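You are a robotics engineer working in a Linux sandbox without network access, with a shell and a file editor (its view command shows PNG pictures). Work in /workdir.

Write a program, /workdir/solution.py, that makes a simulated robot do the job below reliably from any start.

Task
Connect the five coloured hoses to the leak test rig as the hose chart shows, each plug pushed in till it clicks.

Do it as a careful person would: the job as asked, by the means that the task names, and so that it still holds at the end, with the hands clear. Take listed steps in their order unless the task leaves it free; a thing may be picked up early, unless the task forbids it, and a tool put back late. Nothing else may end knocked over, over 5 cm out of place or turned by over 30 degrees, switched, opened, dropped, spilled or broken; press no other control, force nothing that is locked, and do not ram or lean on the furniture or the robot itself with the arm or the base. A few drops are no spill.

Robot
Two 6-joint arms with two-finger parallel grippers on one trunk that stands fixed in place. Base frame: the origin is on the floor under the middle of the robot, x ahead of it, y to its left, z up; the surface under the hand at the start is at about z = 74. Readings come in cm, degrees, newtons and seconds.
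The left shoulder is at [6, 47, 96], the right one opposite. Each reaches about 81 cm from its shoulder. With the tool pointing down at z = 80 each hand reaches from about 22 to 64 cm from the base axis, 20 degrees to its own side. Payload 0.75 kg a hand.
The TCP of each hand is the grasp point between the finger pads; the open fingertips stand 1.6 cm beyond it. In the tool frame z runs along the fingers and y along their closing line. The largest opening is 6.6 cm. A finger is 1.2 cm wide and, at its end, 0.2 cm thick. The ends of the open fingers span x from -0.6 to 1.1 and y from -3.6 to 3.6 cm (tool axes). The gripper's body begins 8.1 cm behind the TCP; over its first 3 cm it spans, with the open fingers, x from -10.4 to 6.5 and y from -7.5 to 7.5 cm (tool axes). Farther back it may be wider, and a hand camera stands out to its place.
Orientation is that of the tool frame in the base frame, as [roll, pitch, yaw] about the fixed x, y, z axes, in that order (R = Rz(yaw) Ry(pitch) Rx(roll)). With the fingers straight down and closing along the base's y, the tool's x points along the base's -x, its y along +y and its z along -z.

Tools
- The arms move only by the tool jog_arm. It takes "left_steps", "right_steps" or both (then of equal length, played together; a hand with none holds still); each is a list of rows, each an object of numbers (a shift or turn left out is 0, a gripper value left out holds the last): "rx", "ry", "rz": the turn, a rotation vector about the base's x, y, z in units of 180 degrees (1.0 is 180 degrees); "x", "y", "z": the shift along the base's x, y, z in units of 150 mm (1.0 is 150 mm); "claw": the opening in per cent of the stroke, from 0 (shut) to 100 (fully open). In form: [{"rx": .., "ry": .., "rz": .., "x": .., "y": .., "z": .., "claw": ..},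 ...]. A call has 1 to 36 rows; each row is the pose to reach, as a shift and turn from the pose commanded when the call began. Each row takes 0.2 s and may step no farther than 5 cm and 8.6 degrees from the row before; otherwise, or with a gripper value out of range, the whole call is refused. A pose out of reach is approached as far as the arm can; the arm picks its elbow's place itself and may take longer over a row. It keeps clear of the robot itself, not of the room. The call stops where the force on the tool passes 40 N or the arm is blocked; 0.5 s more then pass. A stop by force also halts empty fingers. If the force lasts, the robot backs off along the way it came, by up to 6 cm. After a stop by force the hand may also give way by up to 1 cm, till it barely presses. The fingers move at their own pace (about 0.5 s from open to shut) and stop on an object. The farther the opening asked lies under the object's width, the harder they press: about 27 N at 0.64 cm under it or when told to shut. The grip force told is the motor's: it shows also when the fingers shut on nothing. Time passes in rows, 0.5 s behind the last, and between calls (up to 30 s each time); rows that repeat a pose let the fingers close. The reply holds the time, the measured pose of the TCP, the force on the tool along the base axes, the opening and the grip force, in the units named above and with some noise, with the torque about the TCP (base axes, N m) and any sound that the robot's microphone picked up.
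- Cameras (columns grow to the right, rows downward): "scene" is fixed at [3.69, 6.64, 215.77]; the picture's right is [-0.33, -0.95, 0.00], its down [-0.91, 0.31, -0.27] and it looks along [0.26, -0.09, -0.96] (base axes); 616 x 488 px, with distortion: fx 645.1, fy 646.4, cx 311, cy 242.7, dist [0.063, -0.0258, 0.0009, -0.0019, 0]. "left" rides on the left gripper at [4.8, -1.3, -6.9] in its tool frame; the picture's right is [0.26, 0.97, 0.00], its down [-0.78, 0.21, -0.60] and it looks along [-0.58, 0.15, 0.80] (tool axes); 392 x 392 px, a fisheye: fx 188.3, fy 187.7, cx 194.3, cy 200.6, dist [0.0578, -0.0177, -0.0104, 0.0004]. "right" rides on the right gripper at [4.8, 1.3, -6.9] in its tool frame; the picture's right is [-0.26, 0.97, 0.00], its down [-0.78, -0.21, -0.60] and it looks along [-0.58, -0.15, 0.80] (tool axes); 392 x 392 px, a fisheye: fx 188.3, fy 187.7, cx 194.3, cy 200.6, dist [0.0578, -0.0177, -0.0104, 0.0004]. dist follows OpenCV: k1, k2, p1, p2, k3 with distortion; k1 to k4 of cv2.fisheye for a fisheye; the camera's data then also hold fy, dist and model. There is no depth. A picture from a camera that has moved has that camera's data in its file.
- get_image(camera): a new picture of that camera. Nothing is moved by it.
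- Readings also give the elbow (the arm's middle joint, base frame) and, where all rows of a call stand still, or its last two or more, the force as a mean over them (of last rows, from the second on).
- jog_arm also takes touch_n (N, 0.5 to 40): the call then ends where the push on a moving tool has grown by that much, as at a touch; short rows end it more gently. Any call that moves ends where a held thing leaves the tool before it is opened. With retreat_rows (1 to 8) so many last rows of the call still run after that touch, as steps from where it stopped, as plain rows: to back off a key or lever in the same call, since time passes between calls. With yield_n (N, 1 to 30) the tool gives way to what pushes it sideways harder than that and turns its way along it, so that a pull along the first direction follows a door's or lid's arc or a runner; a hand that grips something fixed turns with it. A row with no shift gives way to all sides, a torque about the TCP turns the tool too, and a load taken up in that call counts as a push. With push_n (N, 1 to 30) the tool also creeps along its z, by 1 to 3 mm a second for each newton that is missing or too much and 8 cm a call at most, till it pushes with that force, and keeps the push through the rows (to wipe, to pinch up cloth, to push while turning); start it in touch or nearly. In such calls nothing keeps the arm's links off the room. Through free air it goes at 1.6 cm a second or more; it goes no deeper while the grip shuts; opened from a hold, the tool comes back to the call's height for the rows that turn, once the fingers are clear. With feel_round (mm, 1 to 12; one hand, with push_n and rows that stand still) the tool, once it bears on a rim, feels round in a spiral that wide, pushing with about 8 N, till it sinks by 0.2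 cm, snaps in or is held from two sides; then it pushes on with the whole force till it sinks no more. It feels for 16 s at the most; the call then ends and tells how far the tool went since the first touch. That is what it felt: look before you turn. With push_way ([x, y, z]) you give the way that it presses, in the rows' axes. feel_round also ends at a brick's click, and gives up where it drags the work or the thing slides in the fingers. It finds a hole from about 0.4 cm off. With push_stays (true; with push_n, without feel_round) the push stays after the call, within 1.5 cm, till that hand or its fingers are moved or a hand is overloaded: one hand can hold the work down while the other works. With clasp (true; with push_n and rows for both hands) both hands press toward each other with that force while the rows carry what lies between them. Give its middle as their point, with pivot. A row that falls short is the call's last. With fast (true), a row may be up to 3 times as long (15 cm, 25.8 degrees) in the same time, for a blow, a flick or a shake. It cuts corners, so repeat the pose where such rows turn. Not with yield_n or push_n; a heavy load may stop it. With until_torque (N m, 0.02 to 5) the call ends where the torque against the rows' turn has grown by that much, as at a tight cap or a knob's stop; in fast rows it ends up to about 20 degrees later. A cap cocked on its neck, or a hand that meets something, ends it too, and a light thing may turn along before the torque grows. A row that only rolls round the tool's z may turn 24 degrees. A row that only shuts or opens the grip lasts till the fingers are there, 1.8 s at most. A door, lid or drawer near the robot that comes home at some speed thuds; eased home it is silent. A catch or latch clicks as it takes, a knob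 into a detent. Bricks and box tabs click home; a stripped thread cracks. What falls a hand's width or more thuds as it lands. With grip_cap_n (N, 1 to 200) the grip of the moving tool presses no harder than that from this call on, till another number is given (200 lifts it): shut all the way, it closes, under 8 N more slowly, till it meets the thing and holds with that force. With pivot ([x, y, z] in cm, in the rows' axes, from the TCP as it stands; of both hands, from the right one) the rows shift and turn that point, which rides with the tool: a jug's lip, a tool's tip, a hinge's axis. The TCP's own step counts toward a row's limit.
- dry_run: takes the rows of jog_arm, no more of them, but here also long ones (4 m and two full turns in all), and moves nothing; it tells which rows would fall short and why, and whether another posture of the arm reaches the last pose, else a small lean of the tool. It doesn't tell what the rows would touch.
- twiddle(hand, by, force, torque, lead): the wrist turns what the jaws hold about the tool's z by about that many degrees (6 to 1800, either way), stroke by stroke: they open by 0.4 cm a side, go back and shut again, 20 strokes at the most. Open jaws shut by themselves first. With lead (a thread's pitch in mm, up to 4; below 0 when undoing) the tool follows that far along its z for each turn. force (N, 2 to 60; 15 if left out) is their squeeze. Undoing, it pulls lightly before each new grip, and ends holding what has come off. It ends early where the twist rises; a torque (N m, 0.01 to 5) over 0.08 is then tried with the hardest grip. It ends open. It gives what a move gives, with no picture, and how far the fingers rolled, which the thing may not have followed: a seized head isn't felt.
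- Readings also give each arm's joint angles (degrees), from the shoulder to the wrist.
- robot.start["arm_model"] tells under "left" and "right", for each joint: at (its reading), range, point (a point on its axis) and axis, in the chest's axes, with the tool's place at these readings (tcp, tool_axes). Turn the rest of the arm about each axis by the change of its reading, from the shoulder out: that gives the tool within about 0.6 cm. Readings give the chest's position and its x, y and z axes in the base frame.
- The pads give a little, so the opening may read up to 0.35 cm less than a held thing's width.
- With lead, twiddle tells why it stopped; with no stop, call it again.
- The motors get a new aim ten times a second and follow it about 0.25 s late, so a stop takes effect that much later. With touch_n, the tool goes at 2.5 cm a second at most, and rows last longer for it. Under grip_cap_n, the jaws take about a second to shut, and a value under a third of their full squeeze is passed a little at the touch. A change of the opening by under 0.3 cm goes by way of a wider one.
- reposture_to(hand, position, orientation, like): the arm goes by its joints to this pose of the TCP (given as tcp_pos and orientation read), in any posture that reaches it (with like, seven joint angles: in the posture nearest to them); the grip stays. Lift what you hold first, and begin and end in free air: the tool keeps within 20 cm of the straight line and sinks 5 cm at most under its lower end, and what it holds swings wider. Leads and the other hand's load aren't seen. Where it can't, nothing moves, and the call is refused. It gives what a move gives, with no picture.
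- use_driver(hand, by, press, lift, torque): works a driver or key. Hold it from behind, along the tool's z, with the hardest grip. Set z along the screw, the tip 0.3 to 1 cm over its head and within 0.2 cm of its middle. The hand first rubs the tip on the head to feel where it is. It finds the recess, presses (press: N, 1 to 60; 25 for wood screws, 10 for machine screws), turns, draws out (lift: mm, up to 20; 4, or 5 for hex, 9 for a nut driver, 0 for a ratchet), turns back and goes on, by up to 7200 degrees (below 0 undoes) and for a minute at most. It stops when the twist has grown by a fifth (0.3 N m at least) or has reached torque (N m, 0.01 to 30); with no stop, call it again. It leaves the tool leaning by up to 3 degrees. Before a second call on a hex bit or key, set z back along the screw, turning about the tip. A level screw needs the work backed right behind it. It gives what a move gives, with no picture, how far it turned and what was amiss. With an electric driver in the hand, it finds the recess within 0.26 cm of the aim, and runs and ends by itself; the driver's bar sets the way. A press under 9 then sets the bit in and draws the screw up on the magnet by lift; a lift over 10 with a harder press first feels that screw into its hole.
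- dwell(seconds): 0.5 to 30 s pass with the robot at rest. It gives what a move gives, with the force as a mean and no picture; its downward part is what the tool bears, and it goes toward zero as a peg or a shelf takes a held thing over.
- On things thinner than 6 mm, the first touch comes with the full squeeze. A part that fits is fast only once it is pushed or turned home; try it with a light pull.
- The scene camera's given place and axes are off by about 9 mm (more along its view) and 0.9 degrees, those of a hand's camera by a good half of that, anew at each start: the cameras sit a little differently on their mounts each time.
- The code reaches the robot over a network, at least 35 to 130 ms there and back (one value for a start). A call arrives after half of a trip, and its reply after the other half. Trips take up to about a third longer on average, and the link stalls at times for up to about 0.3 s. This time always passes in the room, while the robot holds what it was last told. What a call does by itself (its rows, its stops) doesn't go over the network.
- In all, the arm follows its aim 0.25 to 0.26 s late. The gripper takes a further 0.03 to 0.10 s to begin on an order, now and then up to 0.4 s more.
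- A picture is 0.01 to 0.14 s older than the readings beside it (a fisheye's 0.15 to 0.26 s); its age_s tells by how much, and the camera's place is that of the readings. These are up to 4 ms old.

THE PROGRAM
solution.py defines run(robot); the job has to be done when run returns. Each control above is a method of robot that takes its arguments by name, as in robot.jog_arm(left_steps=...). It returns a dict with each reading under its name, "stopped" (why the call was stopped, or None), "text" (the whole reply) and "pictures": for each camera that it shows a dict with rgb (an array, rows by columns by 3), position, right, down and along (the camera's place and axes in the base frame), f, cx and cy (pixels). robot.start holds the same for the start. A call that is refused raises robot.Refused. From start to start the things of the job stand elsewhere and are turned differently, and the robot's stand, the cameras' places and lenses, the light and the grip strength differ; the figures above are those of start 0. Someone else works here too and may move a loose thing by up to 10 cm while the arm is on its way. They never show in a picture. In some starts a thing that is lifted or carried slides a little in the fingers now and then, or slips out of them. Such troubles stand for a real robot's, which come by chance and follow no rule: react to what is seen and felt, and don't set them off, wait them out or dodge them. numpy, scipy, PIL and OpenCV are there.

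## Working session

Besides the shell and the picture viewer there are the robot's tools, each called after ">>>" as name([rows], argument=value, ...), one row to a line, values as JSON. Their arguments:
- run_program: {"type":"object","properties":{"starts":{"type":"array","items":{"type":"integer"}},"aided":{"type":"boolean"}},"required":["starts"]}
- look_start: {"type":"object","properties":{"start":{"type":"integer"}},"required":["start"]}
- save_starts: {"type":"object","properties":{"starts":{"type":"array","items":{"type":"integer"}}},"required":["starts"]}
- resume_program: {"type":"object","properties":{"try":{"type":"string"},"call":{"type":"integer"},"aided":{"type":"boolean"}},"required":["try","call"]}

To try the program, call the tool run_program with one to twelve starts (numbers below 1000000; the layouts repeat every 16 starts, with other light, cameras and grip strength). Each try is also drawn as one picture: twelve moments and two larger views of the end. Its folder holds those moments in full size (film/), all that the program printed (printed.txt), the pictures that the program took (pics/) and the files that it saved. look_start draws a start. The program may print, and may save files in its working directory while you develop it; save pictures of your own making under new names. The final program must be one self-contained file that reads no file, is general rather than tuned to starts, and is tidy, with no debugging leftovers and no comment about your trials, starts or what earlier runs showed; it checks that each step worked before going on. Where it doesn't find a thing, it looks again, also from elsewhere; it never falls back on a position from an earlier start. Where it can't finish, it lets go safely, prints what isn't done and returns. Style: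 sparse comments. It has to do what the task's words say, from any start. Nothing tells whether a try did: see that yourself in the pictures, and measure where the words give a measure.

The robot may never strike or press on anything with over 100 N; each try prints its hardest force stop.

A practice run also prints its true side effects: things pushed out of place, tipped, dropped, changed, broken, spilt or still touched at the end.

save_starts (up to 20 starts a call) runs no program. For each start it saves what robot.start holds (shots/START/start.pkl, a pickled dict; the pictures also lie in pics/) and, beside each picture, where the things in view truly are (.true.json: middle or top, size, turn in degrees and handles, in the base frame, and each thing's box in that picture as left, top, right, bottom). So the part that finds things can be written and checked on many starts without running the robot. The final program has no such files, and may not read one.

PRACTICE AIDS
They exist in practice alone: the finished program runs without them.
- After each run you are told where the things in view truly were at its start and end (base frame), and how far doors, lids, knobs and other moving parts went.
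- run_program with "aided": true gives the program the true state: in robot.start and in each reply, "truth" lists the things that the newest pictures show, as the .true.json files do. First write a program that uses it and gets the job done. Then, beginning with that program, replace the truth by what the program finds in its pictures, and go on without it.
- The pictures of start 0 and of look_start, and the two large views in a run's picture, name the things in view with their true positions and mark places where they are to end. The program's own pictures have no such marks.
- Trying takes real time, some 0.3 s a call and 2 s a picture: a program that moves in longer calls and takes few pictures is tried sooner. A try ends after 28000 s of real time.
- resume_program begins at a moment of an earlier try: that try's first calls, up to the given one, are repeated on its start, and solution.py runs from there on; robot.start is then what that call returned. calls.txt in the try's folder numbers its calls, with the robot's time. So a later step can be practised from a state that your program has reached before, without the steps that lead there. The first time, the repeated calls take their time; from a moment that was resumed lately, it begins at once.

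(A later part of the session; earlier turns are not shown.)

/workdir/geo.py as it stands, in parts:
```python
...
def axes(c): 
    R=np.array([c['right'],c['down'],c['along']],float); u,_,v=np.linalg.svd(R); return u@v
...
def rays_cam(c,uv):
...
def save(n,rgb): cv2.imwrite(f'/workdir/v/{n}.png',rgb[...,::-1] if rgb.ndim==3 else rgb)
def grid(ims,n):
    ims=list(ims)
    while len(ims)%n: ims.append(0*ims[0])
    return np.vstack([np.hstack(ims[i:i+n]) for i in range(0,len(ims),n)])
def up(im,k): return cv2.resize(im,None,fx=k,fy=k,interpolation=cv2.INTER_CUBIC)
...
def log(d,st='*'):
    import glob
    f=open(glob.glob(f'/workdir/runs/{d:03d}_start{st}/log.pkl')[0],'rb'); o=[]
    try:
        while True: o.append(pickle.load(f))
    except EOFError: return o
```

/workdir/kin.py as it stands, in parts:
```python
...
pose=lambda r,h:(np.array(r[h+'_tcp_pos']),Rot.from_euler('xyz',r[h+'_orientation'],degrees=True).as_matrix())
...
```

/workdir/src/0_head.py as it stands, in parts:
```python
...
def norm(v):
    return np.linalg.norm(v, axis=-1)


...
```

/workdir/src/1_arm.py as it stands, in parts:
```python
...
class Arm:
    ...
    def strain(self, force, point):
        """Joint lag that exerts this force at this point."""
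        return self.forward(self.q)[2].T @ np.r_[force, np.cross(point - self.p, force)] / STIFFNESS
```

>>> run_program(starts=[0], aided=true)

```text
start 0: the program ran to its end; ended at 29 s after 32 calls; force stops 0; side effects: blue hose b is still touched; picture: runs/008_start0/film.png
truly, at the start (base frame, cm): black hose middle [28.4, 10.9, 74.4]; black hose plug middle [40.6, 7.2, 74.8], turned -120.0 degrees; black hose plug middle [37.8, 2.0, 74.8], turned -122.0 degrees; blue hose middle [34.2, 23.3, 74.3]; blue hose plug middle [44.6, 30.7, 74.8], turned -67.0 degrees; blue hose plug middle [46.8, 25.8, 74.8], turned -67.0 degrees; yellow hose middle [35.8, -15.9, 74.3]; yellow hose plug middle [48.7, -15.8, 74.8], turned -102.0 degrees; yellow hose plug middle [47.5, -21.1, 74.8], turned -102.0 degrees; red hose middle [38.3, -37.7, 74.3]; red hose plug middle [50.7, -34.5, 74.8], turned -88.0 degrees; red hose plug middle [50.9, -39.9, 74.8], turned -88.0 degrees; green hose middle [35.1, 3.6, 74.3]; green hose plug middle [47.9, 3.6, 74.8], turned -103.0 degrees; green hose plug middle [46.7, -1.6, 74.8], turned -104.0 degrees
truly, at the end (base frame, cm): black hose middle [28.4, 10.9, 74.4]; black hose plug middle [40.6, 7.2, 74.8], turned -120.0 degrees; black hose plug middle [37.8, 2.0, 74.8], turned -122.0 degrees; blue hose middle [36.4, 20.2, 75.4]; blue hose plug middle [44.9, 31.3, 74.8], turned -47.0 degrees; blue hose plug middle [49.5, 18.8, 79.1], turned -91.0 degrees; yellow hose middle [35.8, -15.9, 74.3]; yellow hose plug middle [48.7, -15.8, 74.8], turned -102.0 degrees; yellow hose plug middle [47.5, -21.1, 74.8], turned -102.0 degrees; red hose middle [38.3, -37.7, 74.3]; red hose plug middle [50.7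, -34.5, 74.8], turned -88.0 degrees; red hose plug middle [50.9, -39.9, 74.8], turned -88.0 degrees; green hose middle [35.1, 3.6, 74.3]; green hose plug middle [47.9, 3.6, 74.8], turned -103.0 degrees; green hose plug middle [46.7, -1.6, 74.8], turned -104.0 degrees; hose chart middle [79.1, -0.4, 87.5], turned -88.0 degrees
F [ 2.5 -1.4 -1.4] [53.6 19.  79. ] 0.0 90 1.71 None 
    dq [-0.43  0.65 -1.66  2.13  0.75 -2.68] de [-0.06  0.03  0.   -0.52  0.03  0.58] pred [-0.02  0.08 -0.17 -0.19 -0.4  -0.  ]
5 [ 0.75 -0.09 -0.02] [ 0.35 -0.   -0.6 ] dF [ 4.8 -0.3  1.9] [54. 19. 79.] 0.0 90 1.71 None 
    dq [-0.23  0.55 -0.99 -0.02  0.34 -0.83] de [-1.19 -0.24 -0.39 -0.99 -0.46  0.52] pred [-0.91 -0.5  -0.6  -1.21 -0.55  0.  ]
10 [ 1.   -0.06 -0.05] [ 0.69 -0.11 -1.1 ] dF [13.3 -2.   1.4] [54.3 19.  79. ] -1.0 90 1.71 None 
    dq [-0.17  0.31 -0.5   0.02  0.07 -0.83] de [-2.23 -0.5  -0.8  -1.8  -0.83  0.92] pred [-2.08 -0.8  -1.38 -2.74 -1.56  0.  ]
14 [ 1.33 -0.05 -0.06] [ 0.68 -0.61 -1.5 ] dF [10.8  0.6  3.1] [54.6 19.  79. ] -2.0 91 1.69 snap 
    dq [-0.21  0.26 -0.28 -0.55 -0.5  -0.06] de [-2.94 -0.8  -1.1  -1.95 -0.6   0.76] pred [-2.52 -0.9  -1.17 -2.71 -0.93  0.  ]
relax [ 1.37 -0.05 -0.05] [ 0.6 -0.4 -2.1] [54.7 19.  79. ] -2.0 91
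pull 4 [ 1.24 -0.06  0.01] [ 9.6 -1.9 -7. ] [54.6 19.  79. ] -1.0 90
pull 8 [ 1.07 -0.1   0.03] [16.9 -6.4 -7.4] [54.4 19.  79. ] 0.0 90
pull 12 [-0.59 -1.02 -0.19] [ 5.2 -2.9 -2.2] [52.7 18.1 78.8] 0.0 88
[-0.23 -0.09 -0.09] [ 0.26  0.3  -0.25] [50.6 18.9 78.8] -1.0 90 [0.35 0.76 0.57 0.4  0.14 0.46] [ 0.   -1.17 -0.39 -0.59 -0.18  0.39]
[-0.08 -0.02  0.04] [-0.   0.2 -0. ] [52. 19. 79.] 0.0 90 [0.35 0.76 0.57 0.4  0.14 0.46] [-0.03 -1.07 -0.4  -1.04 -0.35  0.77]
[ 0.08  0.22 -0.01] [ 0.17 -0.3   0.1 ] [53.1 19.3 79. ] 0.0 90 [0.35 0.76 0.57 0.4  0.14 0.46] [ 0.11 -1.   -0.69 -1.04 -0.16  0.08]
0 [ 0.14 -0.05 -0.06] [0.26 0.2  0.15] dF [ 6.9 -3.8 -1.4] [53.5 18.9 78.9] 0.0 90 1.69 None 
    dq [-0.    0.9  -1.79  1.65  1.02 -1.69] de [-0.3   0.07 -0.2   0.16 -0.38 -0.43] pred [-0.08 -0.16 -0.7  -0.85 -1.22  0.  ]
5 [ 0.82  0.04 -0.03] [ 0.43 -0.1  -0.45] dF [ 8.2 -2.6 -1.8] [54.1 19.  79. ] -1.0 91 1.69 None 
    dq [-0.57  0.61 -1.15  0.35 -0.08 -1.56] de [-1.09 -0.25 -0.43 -0.7  -0.45  0.25] pred [-0.78 -0.11 -0.69 -1.2  -1.09  0.  ]
10 [ 1.31  0.04 -0.02] [ 0.51 -0.5  -0.6 ] dF [11.5 -2.3  1.9] [54.6 19.  79. ] -1.0 91 1.69 snap 
    dq [-0.27  0.52 -0.89 -0.22 -0.01 -0.32] de [-2.02 -0.72 -0.45 -1.25 -0.73  0.14] pred [-1.58 -0.82 -1.29 -2.38 -1.48  0.  ]
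relax [ 1.33  0.04 -0.02] [-2.6  2.1 -0.7] [54.7 19.  79. ] -1.0 91
pull 4 [ 1.32  0.05 -0.02] [12.7 -5.4 -4.6] [54.7 19.  79. ] -1.0 91
pull 8 [ 1.22  0.04 -0.05] [15.2 -4.6 -5.8] [54.6 19.  79. ] -1.0 91
pull 12 [ 0.57 -0.01 -0.04] [ 9.7 -0.4  0.9] [53.9 19.  79. ] 0.0 90
real 69 cpu 1
```

```bash
cd /workdir
python3 -c "
from geo import *
P=[list(r['pictures'].values())[0]['rgb'] for n,kw,r in log(5,25) if n=='get_image']
ims=[]
for i in (1,9):
    im=up(((P[i][130:]/255.)**.5*255).astype('u1'),2.5).copy()
    for u in range(0,392,50): cv2.line(im,(int(u*2.5),0),(int(u*2.5),8),(255,0,255))
    ims.append(im)
save('a',grid(ims,2))"
```

```text
(no output)
```

View /workdir/v/a.png

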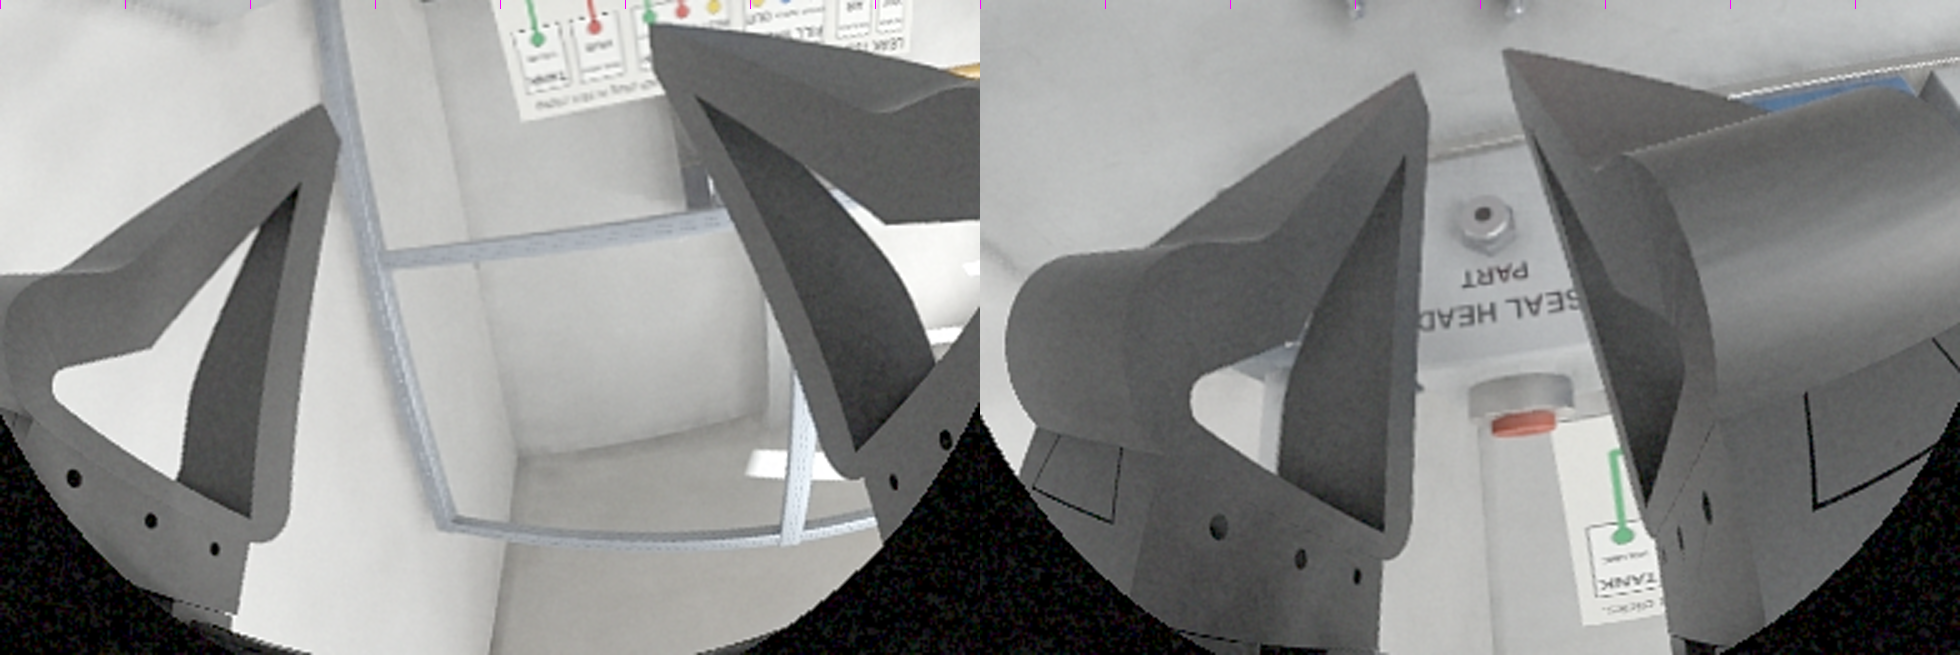

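```bash
cd /workdir; cat > t4.py <<'E'
from kin import *
from scipy.optimize import least_squares
L=log(5,25); V=[]
for n,kw,r in L[1:]:
    if n=='get_image':
        c=list(r['pictures'].values())[0]; h=kw['camera']; p,R=pose(last,h); V.append((c,R.T@(c['position']-p),axes(c)@R,last[h+'_opening']))
    else: last=r
for v in V[:4]+V[8:10]: print(v[1].round(3),v[2].round(3).ravel(),v[3])
U=lambda p:(np.array(p,float)+.5)/2.5-.5+[0,130]
obs=[(1,-1,[(322,102),(339,143),(287,525),(62,271),(200,172),(298,184),(250,518)]),(1,1,[(650,23),(651,66),(835,468),(940,72),(800,43),(697,94),(856,450)]),(9,-1,[(433,72),(449,117),(430,545),(172,245),(300,150),(425,155),(403,530)]),(9,1,[(524,48),(534,95),(670,530),(750,98),(640,71),(550,133),(667,510)])]
def f(x):
    o=[]
    for i,s,pts in obs:
        c,C,Rc,op=V[i]; C=C+x[:3]; d=rays_cam(c,U(pts))@Rc
        m=lambda p:np.array([p[0],s*(op/2+p[1]),p[2]])
        A=m([.6,x[3],1.6])
        for k,P in ((0,A),(1,m([x[4],x[13],x[14]])),(2,m([x[5],x[6],x[7]])),(6,m(x[10:13]))): o+=list(np.cross(d[k],(P-C)/np.linalg.norm(P-C))*188)
        n=np.cross(A-C,m([x[8],x[9],-2.5])-C); n/=np.linalg.norm(n); o+=list(d[3:5]@n*188)
    return o
r=least_squares(f,[0,0,0,0,-.6,-2,0,-5,2,2,2,0,-5,0,1.6]); print(r.x,np.std(r.fun))
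for i,s,pts in [(1,-1,[(0,274),(62,271)]),(9,-1,[(172,245),(85,256),(40,290),(26,350),(56,427)]),(9,1,[(750,98),(900,84),(980,122)])]:
    c,C,Rc,op=V[i]; C=C+r.x[:3]; d=rays_cam(c,U(pts))@Rc
    for xx in (2,2.5,3):
        P=C+d*((xx-C[0])/d[:,0])[:,None]; P[:,1]=P[:,1]*s-op/2; print(i,s,xx,P[:,1:].round(2).tolist())
E
python3 t4.py
```

```text
[ 4.76 -1.23 -6.92] [ 0.25  0.97  0.   -0.77  0.2  -0.6  -0.58  0.15  0.8 ] 6.59
[ 4.63  1.17 -6.81] [-0.26  0.97 -0.   -0.77 -0.2  -0.6  -0.58 -0.15  0.8 ] 6.59
[ 4.79 -1.32 -7.01] [ 0.26  0.97 -0.   -0.78  0.2  -0.59 -0.57  0.15  0.81] 6.59
[ 4.66  1.29 -6.9 ] [-0.26  0.97 -0.   -0.78 -0.21 -0.59 -0.57 -0.15  0.81] 6.59
[ 4.78 -1.24 -6.92] [ 0.25  0.97  0.   -0.78  0.2  -0.6  -0.58  0.15  0.8 ] 1.69
[ 4.69  1.23 -6.87] [-0.26  0.97  0.   -0.78 -0.21 -0.6  -0.58 -0.15  0.8 ] 1.69
[-0.68 -0.13 -0.11  0.09 -0.35 -3.14  0.87 -5.7   1.28  2.26 -2.06  0.79 -5.73  0.04  1.45] 0.9258065478943377
1 -1 2 [[3.94, -4.08], [1.33, -4.31]]
1 -1 2.5 [[1.82, -4.81], [-0.12, -4.98]]
1 -1 3 [[-0.3, -5.53], [-1.57, -5.65]]
9 -1 2 [[1.76, -4.21], [3.57, -4.06], [4.28, -4.56], [3.57, -5.5], [2.08, -6.27]]
9 -1 2.5 [[0.84, -4.9], [2.2, -4.79], [2.73, -5.16], [2.2, -5.87], [1.08, -6.44]]
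9 -1 3 [[-0.08, -5.59], [0.83, -5.51], [1.18, -5.76], [0.83, -6.24], [0.08, -6.62]]
9 1 2 [[1.89, -3.88], [3.32, -4.12], [3.68, -4.84]]
9 1 2.5 [[1.48, -4.65], [2.55, -4.83], [2.83, -5.37]]
9 1 3 [[1.07, -5.42], [1.79, -5.54], [1.97, -5.91]]
```

```bash
cd /workdir && ls && cat src/0_head.py src/1_arm.py && cat rec.py && cat geo.py
```

```text
S.pkl
ba.py
ba2.py
cal0.pkl
cal1.pkl
cal2.pkl
calib.py
explore_base.py
front.npy
geo.py
kin.py
pics
rec.py
runs
shots
solution.py
src
start0
t1.py
t2.py
t3.py
t4.py
v
"""Connects five hoses to the leak test rig as its chart shows. Units: cm, N; angles in radians unless named."""
import itertools

import cv2
import numpy as np
from scipy.spatial.transform import Rotation

X, Y, Z = np.eye(3)
DEG = np.pi / 180


class Failed(Exception):
    pass


def turn(vector):
    return Rotation.from_rotvec(vector).as_matrix()


def angle(matrix):
    return Rotation.from_matrix(matrix).as_rotvec()


def norm(v):
    return np.linalg.norm(v, axis=-1)


def unit(v):
    return v / (norm(v)[..., None] + 1e-12)


def tool_axes(tilt, heading=0.0, roll=0.0):
    """Fingers down, leaned forward by tilt, rolled about the heading (degrees)."""
    return Rotation.from_euler("yxz", [-tilt, roll, heading], degrees=True).as_matrix() @ np.diag([-1.0, 1, -1])


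# ---------------------------------------------------------------- arm

JOINTS = [0, 1, 3, 4, 5, 6]
STROKE = 6.6
STICTION = np.array([0.2, 0.8, 0.65, 0.3, 0.35, 0.4]) * DEG
STIFFNESS = np.array([130, 350, 350, 40, 100, 20]) / DEG


class Arm:
    """One arm in the frame of its own readings; aims are advanced by what the soft joints lag."""

    def __init__(self, robot, side):
        self.robot, self.side = robot, side
        model, chest = robot.start["arm_model"][side], np.array(robot.start["chest position"])
        self.zero = np.radians(model["at"])[JOINTS]
        self.limits = np.radians(model["range"])[JOINTS]
        self.points = np.array(model["point"])[JOINTS] + chest
        self.axes = np.array(model["axis"])[JOINTS]
        self.tool = np.array(model["tcp"]) + chest, turn(angle(np.array(model["tool_axes"]).T))
        self.sag = np.array([0, -1.0, -0.5, 0, 0, 0]) * DEG
        self.stiction = STICTION.copy()
        self.sense = np.zeros(6)
        self.read(robot.start)
        self.aim = self.p, self.R

    def read(self, reply):
        self.reply = reply
        self.p = np.array(reply[self.side + "_tcp_pos"])
        self.R = Rotation.from_euler("xyz", reply[self.side + "_orientation"], degrees=True).as_matrix()
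        self.force = np.array(reply[self.side + "_force"])
        self.opening = reply[self.side + "_opening"]
        told = np.radians(reply[self.side + "_joint angles"])[JOINTS]
        solved = self.inverse(self.p, self.R, told)
        self.q = told if solved is None else solved

    def forward(self, q):
        R, shift, axes, points = np.eye(3), np.zeros(3), [], []
        for axis, point, step in zip(self.axes, self.points, turn(self.axes * (q - self.zero)[:, None])):
            axes.append(R @ axis)
            points.append(R @ point + shift)
            shift = shift + R @ (point - step @ point)
            R = R @ step
        p, axes = R @ self.tool[0] + shift, np.array(axes)
        return p, R @ self.tool[1], np.r_[np.cross(axes, p - points).T, axes.T]

    def inverse(self, p, R, q):
        weight = np.array([1, 1, 1, 20, 20, 20])
        for _ in range(30):
            at, turned, jacobian = self.forward(q)
            error, jacobian = np.r_[p - at, angle(R @ turned.T)] * weight, jacobian * weight[:, None]
            if norm(error) < 1e-3:
                return q
            step = np.linalg.solve(jacobian.T @ jacobian + 0.01 * np.eye(6), jacobian.T @ error)
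            q = q + step * min(1, 0.5 / abs(step).max())
        return None

    def reposture(self, p, R):
        euler = Rotation.from_matrix(R).as_euler("xyz", degrees=True)
        self.read(self.robot.reposture_to(hand=self.side, position=list(map(float, p)), orientation=euler.tolist()))
        self.aim = (self.p, self.R) if self.reply["stopped"] else (np.array(p, float), R)
        self.sense[:] = 0

    def lag(self):
        aimed = self.inverse(*self.aim, self.q)
        return self.sag if aimed is None else aimed - self.q

    def advance(self, p, R, lag):
        q = self.inverse(p, R, self.q)
        if q is None:
            raise Failed("out of reach")
        if lag is None:
            share = np.clip((q - self.q) / (0.12 * DEG), -1, 1)
            resting = np.clip(self.lag() - self.sag, -self.stiction, self.stiction)
            lag = self.sag + share * self.stiction + (1 - abs(share)) * resting
        return self.forward(q + lag)[:2]

    def move(self, poses, pace=3.5, opening=None, lag=None):
        """Goes through the poses; lag, if given, replaces the friction allowance. False if stopped."""
        start = self.q
        path = [self.aim] + list(poses[:-1]) + [self.advance(*poses[-1], lag)]
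        legs = [(a, b[0] - a[0], angle(b[1] @ a[1].T)) for a, b in zip(path, path[1:])]
        marks = np.cumsum([0] + [max(norm(d) / pace, norm(w) / (7.5 * DEG), 1e-3) for _, d, w in legs])
        steps = np.r_[0.5, np.ones(int(marks[-1])), 0.5] if marks[-1] > 0.4 else np.ones(1)
        stops = []
        for at in np.interp(np.cumsum(steps) / steps.sum() * marks[-1], marks, np.arange(len(marks))):
            leg = min(int(at), len(legs) - 1)
            (p, R), d, w = legs[leg]
            stops.append((p + (at - leg) * d, turn((at - leg) * w) @ R))
        if not all(self.play(stops[i:i + 36], opening) for i in range(0, len(stops), 36)):
            return False
        if lag is None:
            self.learn(self.q - start, self.q - self.before_last(poses, start))
        return True

    def before_last(self, poses, start):
        q = self.inverse(*poses[-2], self.q) if len(poses) > 1 else None
        return start if q is None else q

    def learn(self, travel, last_leg):
        sense = np.sign(last_leg) * (abs(last_leg) > 0.15 * DEG)
        miss = np.clip(self.lag() - self.sag - sense * self.stiction, -DEG, DEG) * abs(sense)
        if abs(travel).max() < 20 * DEG:
            change = 0.25 * miss * (sense * self.sense < 0)
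            self.stiction = np.clip(self.stiction + change * sense, 0.4 * STICTION, 1.8 * STICTION)
            miss = miss - change
        self.sag = np.clip(self.sag + miss, -4 * DEG, 4 * DEG)
        self.sense = np.where(sense, sense, self.sense)

    def play(self, stops, opening=None):
        rows = []
        for p, R in stops:
            values = np.r_[(p - self.aim[0]) / 15, angle(R @ self.aim[1].T) / np.pi]
            rows.append(dict(zip(("x", "y", "z", "rx", "ry", "rz"), values.tolist())))
            if opening is not None:
                rows[-1]["claw"] = float(np.clip(100 * opening / STROKE, 0, 100))
        self.read(self.robot.jog_arm(**{self.side + "_steps": rows}))
        self.aim = stops[-1]
        if self.reply["stopped"] or norm(self.aim[0] - self.p) > 5:
            self.aim = self.p, self.R
            return False
        return True

    def grip(self, opening):
        self.play([self.aim], opening)

    def strain(self, force, point):
        """Joint lag that exerts this force at this point."""
        return self.forward(self.q)[2].T @ np.r_[force, np.cross(point - self.p, force)] / STIFFNESS




class _Rec:
    def __init__(s,r):
        s._r=r; s.Refused=r.Refused; s.start=r.start; s._f=open('log.pkl','wb'); s._w('start',{},r.start)
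    def _w(s,*a):
        import pickle; pickle.dump(a,s._f); s._f.flush()
    def __getattr__(s,n):
        f=getattr(s._r,n)
        def g(**kw):
            r=f(**kw); s._w(n,kw,dict(r)); s.last=r; return r
        return g
_run=run
def run(robot):
    import time; t=time.time()
    try: _run(_Rec(robot))
    finally: print('real',round(time.time()-t),'cpu',round(time.process_time()))
import numpy as np, cv2, pickle, json
def axes(c): 
    R=np.array([c['right'],c['down'],c['along']],float); u,_,v=np.linalg.svd(R); return u@v
def proj_cam(c,q):
    q=np.asarray(q,float); d=np.asarray(c['dist'])
    if c['model']=='fisheye':
        r=np.hypot(q[...,0],q[...,1])+1e-12; t=np.arctan2(r,q[...,2]); t2=t*t
        s=t*(1+t2*(d[0]+t2*(d[1]+t2*(d[2]+t2*d[3]))))/r
        x,y=q[...,0]*s,q[...,1]*s
    else:
        a,b=q[...,0]/q[...,2],q[...,1]/q[...,2]; r2=a*a+b*b
        s=1+r2*(d[0]+r2*(d[1]+r2*d[4]))
        x=a*s+2*d[2]*a*b+d[3]*(r2+2*a*a); y=b*s+d[2]*(r2+2*b*b)+2*d[3]*a*b
    return np.stack([c['cx']+c['f']*x,c['cy']+c['fy']*y],-1)
def proj(c,P): return proj_cam(c,(np.asarray(P,float)-c['position'])@axes(c).T)
def rays_cam(c,uv):
    uv=np.asarray(uv,float).reshape(-1,1,2); K=np.array([[c['f'],0,c['cx']],[0,c['fy'],c['cy']],[0,0,1]])
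    if c['model']=='fisheye':
        d=c['dist']; xy=(uv[:,0]-[c['cx'],c['cy']])/[c['f'],c['fy']]; r=np.hypot(*xy.T)+1e-12; t=r.copy()
        for _ in range(30):
            t2=t*t; t=r/(1+t2*(d[0]+t2*(d[1]+t2*(d[2]+t2*d[3]))))
        return np.c_[xy*(np.sin(t)/r)[:,None],np.cos(t)]
    n=cv2.undistortPoints(uv,K,np.asarray(c['dist'],float))[:,0]
    q=np.c_[n,np.ones(len(n))]; return q/np.linalg.norm(q,axis=1)[:,None]
def rays(c,uv): return rays_cam(c,uv)@axes(c)
def on_z(c,uv,z):
    d=rays(c,uv); return c['position']+d*((z-c['position'][2])/d[:,2])[:,None]
def ortho(c,z,x0=15,x1=85,y0=-50,y1=50,s=10):
    X,Y=np.meshgrid(np.arange(x1,x0,-1/s),np.arange(y1,y0,-1/s),indexing='ij')
    uv=proj(c,np.stack([X,Y,0*X+z],-1)).astype('f4')
    return cv2.remap(c['rgb'],uv[...,0],uv[...,1],cv2.INTER_CUBIC)
def start(i): return pickle.load(open(f'/workdir/shots/{i}/start.pkl','rb'))
def save(n,rgb): cv2.imwrite(f'/workdir/v/{n}.png',rgb[...,::-1] if rgb.ndim==3 else rgb)
def grid(ims,n):
    ims=list(ims)
    while len(ims)%n: ims.append(0*ims[0])
    return np.vstack([np.hstack(ims[i:i+n]) for i in range(0,len(ims),n)])
def up(im,k): return cv2.resize(im,None,fx=k,fy=k,interpolation=cv2.INTER_CUBIC)
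def load(f):
    r=pickle.load(open(f,'rb')); c=list(r['pictures'].values())[0]; c['reply']=r; return c
def pin(c,along,f,w,h,up=(0,0,1)):
    a=np.array(along,float); a/=np.linalg.norm(a); r=np.cross(a,up); r/=np.linalg.norm(r); d=np.cross(a,r)
    U,V=np.meshgrid(np.arange(w)-w/2,np.arange(h)-h/2)
    uv=proj(c,c['position']+a+U[...,None]/f*r+V[...,None]/f*d).astype('f4')
    return cv2.remap(c['rgb'],uv[...,0],uv[...,1],cv2.INTER_CUBIC)
def log(d,st='*'):
    import glob
    f=open(glob.glob(f'/workdir/runs/{d:03d}_start{st}/log.pkl')[0],'rb'); o=[]
    try:
        while True: o.append(pickle.load(f))
    except EOFError: return o
```

```bash
cd /workdir && cat solution.py | tail -120 && ls runs && ls v | head -100 && cat t4.py
```

```text
            error, jacobian = np.r_[p - at, angle(R @ turned.T)] * weight, jacobian * weight[:, None]
            if norm(error) < 1e-3:
                return q
            step = np.linalg.solve(jacobian.T @ jacobian + 0.01 * np.eye(6), jacobian.T @ error)
            q = q + step * min(1, 0.5 / abs(step).max())
        return None

    def reposture(self, p, R):
        euler = Rotation.from_matrix(R).as_euler("xyz", degrees=True)
        self.read(self.robot.reposture_to(hand=self.side, position=list(map(float, p)), orientation=euler.tolist()))
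        self.aim = (self.p, self.R) if self.reply["stopped"] else (np.array(p, float), R)
        self.sense[:] = 0

    def lag(self):
        aimed = self.inverse(*self.aim, self.q)
        return self.sag if aimed is None else aimed - self.q

    def advance(self, p, R, lag):
        q = self.inverse(p, R, self.q)
        if q is None:
            raise Failed("out of reach")
        if lag is None:
            share = np.clip((q - self.q) / (0.12 * DEG), -1, 1)
            resting = np.clip(self.lag() - self.sag, -self.stiction, self.stiction)
            lag = self.sag + share * self.stiction + (1 - abs(share)) * resting
        return self.forward(q + lag)[:2]

    def move(self, poses, pace=3.5, opening=None, lag=None):
        """Goes through the poses; lag, if given, replaces the friction allowance. False if stopped."""
        start = self.q
        path = [self.aim] + list(poses[:-1]) + [self.advance(*poses[-1], lag)]
        legs = [(a, b[0] - a[0], angle(b[1] @ a[1].T)) for a, b in zip(path, path[1:])]
        marks = np.cumsum([0] + [max(norm(d) / pace, norm(w) / (7.5 * DEG), 1e-3) for _, d, w in legs])
        steps = np.r_[0.5, np.ones(int(marks[-1])), 0.5] if marks[-1] > 0.4 else np.ones(1)
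        stops = []
        for at in np.interp(np.cumsum(steps) / steps.sum() * marks[-1], marks, np.arange(len(marks))):
            leg = min(int(at), len(legs) - 1)
            (p, R), d, w = legs[leg]
            stops.append((p + (at - leg) * d, turn((at - leg) * w) @ R))
        if not all(self.play(stops[i:i + 36], opening) for i in range(0, len(stops), 36)):
            return False
        if lag is None:
            self.learn(self.q - start, self.q - self.before_last(poses, start))
        return True

    def before_last(self, poses, start):
        q = self.inverse(*poses[-2], self.q) if len(poses) > 1 else None
        return start if q is None else q

    def learn(self, travel, last_leg):
        sense = np.sign(last_leg) * (abs(last_leg) > 0.15 * DEG)
        miss = np.clip(self.lag() - self.sag - sense * self.stiction, -DEG, DEG) * abs(sense)
        if abs(travel).max() < 20 * DEG:
            change = 0.25 * miss * (sense * self.sense < 0)
            self.stiction = np.clip(self.stiction + change * sense, 0.4 * STICTION, 1.8 * STICTION)
            miss = miss - change
        self.sag = np.clip(self.sag + miss, -4 * DEG, 4 * DEG)
        self.sense = np.where(sense, sense, self.sense)

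    def play(self, stops, opening=None):
        rows = []
        for p, R in stops:
            values = np.r_[(p - self.aim[0]) / 15, angle(R @ self.aim[1].T) / np.pi]
            rows.append(dict(zip(("x", "y", "z", "rx", "ry", "rz"), values.tolist())))
            if opening is not None:
                rows[-1]["claw"] = float(np.clip(100 * opening / STROKE, 0, 100))
        self.read(self.robot.jog_arm(**{self.side + "_steps": rows}))
        self.aim = stops[-1]
        if self.reply["stopped"] or norm(self.aim[0] - self.p) > 5:
            self.aim = self.p, self.R
            return False
        return True

    def grip(self, opening):
        self.play([self.aim], opening)

    def strain(self, force, point):
        """Joint lag that exerts this force at this point."""
        return self.forward(self.q)[2].T @ np.r_[force, np.cross(point - self.p, force)] / STIFFNESS


def run(robot):
    np.set_printoptions(precision=2,suppress=True,linewidth=200)
    a=Arm(robot,'left'); R=tool_axes(30,23); P=np.array([46.8,25.8+.4,74.8]); T=P-R[:,2]*1.15
    def plug():
        t=max((t for t in a.reply['truth'] if t['name']=='blue hose plug'),key=lambda t:t['centre'][0]); return np.array(t['centre']),t['yaw']+90,t['tilt']
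    a.reposture(T+8*Z,R); a.grip(3.4); robot.get_image(camera='left')
    for z in (3,1,0): a.move([(T+z*Z,R)]); print(a.p-T-z*Z,angle(a.R@R.T)/DEG)
    a.grip(0); R=tool_axes(30); a.move([(T+5*Z,a.R),(np.array([48,19.3,79.8]),R)]); robot.get_image(camera='left')
    S=np.array([53.3,19.02,78.97])
    for trial in range(2):
        for x in (-2.5,-1.2,-.3):
            t=a.p+S+x*X-plug()[0]; a.move([(t,R)]); print(a.p-t,angle(a.R@R.T)/DEG,*plug(),a.stiction/DEG,a.sag/DEG)
        e0=a.lag(); F0=a.force; p0=a.p+S-plug()[0]; q0=a.q
        for d,f in ((.4,0),(.8,5),(1,10),(1.1,14),(1.2,18),(1.25,21),(1.3,24)):
            a.move([(p0+d*X,R)],lag=e0+a.strain(f*X,a.p+1.15*R[:,2])); dF=F0-a.force
            print(f,a.p-p0,angle(a.R@R.T)/DEG,'dF',dF,*plug(),a.opening,a.reply.get('heard'),'\n    dq',(a.q-q0)/DEG,'de',(a.lag()-e0)/DEG,'pred',a.strain(dF,a.p+1.15*R[:,2])/DEG); q0=a.q
            if a.reply.get('heard') or a.reply['stopped']: break
        a.move([(a.p,a.R)],lag=a.sag); print('relax',a.p-p0,a.force,*plug())
        for f in (4,8,12,16):
            a.move([(a.p-.1*X,R)],lag=2*a.sag-e0+a.strain(-f*X,a.p+1.15*R[:,2])); print('pull',f,a.p-p0,a.force,*plug())
            if a.p[0]<p0[0]+1: break
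        a.move([(p0-4*X,R)])


class _Rec:
    def __init__(s,r):
        s._r=r; s.Refused=r.Refused; s.start=r.start; s._f=open('log.pkl','wb'); s._w('start',{},r.start)
    def _w(s,*a):
        import pickle; pickle.dump(a,s._f); s._f.flush()
    def __getattr__(s,n):
        f=getattr(s._r,n)
        def g(**kw):
            r=f(**kw); s._w(n,kw,dict(r)); s.last=r; return r
        return g
_run=run
def run(robot):
    import time; t=time.time()
    try: _run(_Rec(robot))
    finally: print('real',round(time.time()-t),'cpu',round(time.process_time()))
002_start0
003_start0
004_start0
005_start17
005_start21
005_start25
005_start31
006_start0
007_start16
008_start0
a.png
b.png
m0.png
m1.png
m2.png
m3.png
from kin import *
from scipy.optimize import least_squares
L=log(5,25); V=[]
for n,kw,r in L[1:]:
    if n=='get_image':
        c=list(r['pictures'].values())[0]; h=kw['camera']; p,R=pose(last,h); V.append((c,R.T@(c['position']-p),axes(c)@R,last[h+'_opening']))
    else: last=r
for v in V[:4]+V[8:10]: print(v[1].round(3),v[2].round(3).ravel(),v[3])
U=lambda p:(np.array(p,float)+.5)/2.5-.5+[0,130]
obs=[(1,-1,[(322,102),(339,143),(287,525),(62,271),(200,172),(298,184),(250,518)]),(1,1,[(650,23),(651,66),(835,468),(940,72),(800,43),(697,94),(856,450)]),(9,-1,[(433,72),(449,117),(430,545),(172,245),(300,150),(425,155),(403,530)]),(9,1,[(524,48),(534,95),(670,530),(750,98),(640,71),(550,133),(667,510)])]
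def f(x):
    o=[]
    for i,s,pts in obs:
        c,C,Rc,op=V[i]; C=C+x[:3]; d=rays_cam(c,U(pts))@Rc
        m=lambda p:np.array([p[0],s*(op/2+p[1]),p[2]])
        A=m([.6,x[3],1.6])
        for k,P in ((0,A),(1,m([x[4],x[13],x[14]])),(2,m([x[5],x[6],x[7]])),(6,m(x[10:13]))): o+=list(np.cross(d[k],(P-C)/np.linalg.norm(P-C))*188)
        n=np.cross(A-C,m([x[8],x[9],-2.5])-C); n/=np.linalg.norm(n); o+=list(d[3:5]@n*188)
    return o
r=least_squares(f,[0,0,0,0,-.6,-2,0,-5,2,2,2,0,-5,0,1.6]); print(r.x,np.std(r.fun))
for i,s,pts in [(1,-1,[(0,274),(62,271)]),(9,-1,[(172,245),(85,256),(40,290),(26,350),(56,427)]),(9,1,[(750,98),(900,84),(980,122)])]:
    c,C,Rc,op=V[i]; C=C+r.x[:3]; d=rays_cam(c,U(pts))@Rc
    for xx in (2,2.5,3):
        P=C+d*((xx-C[0])/d[:,0])[:,None]; P[:,1]=P[:,1]*s-op/2; print(i,s,xx,P[:,1:].round(2).tolist())
```

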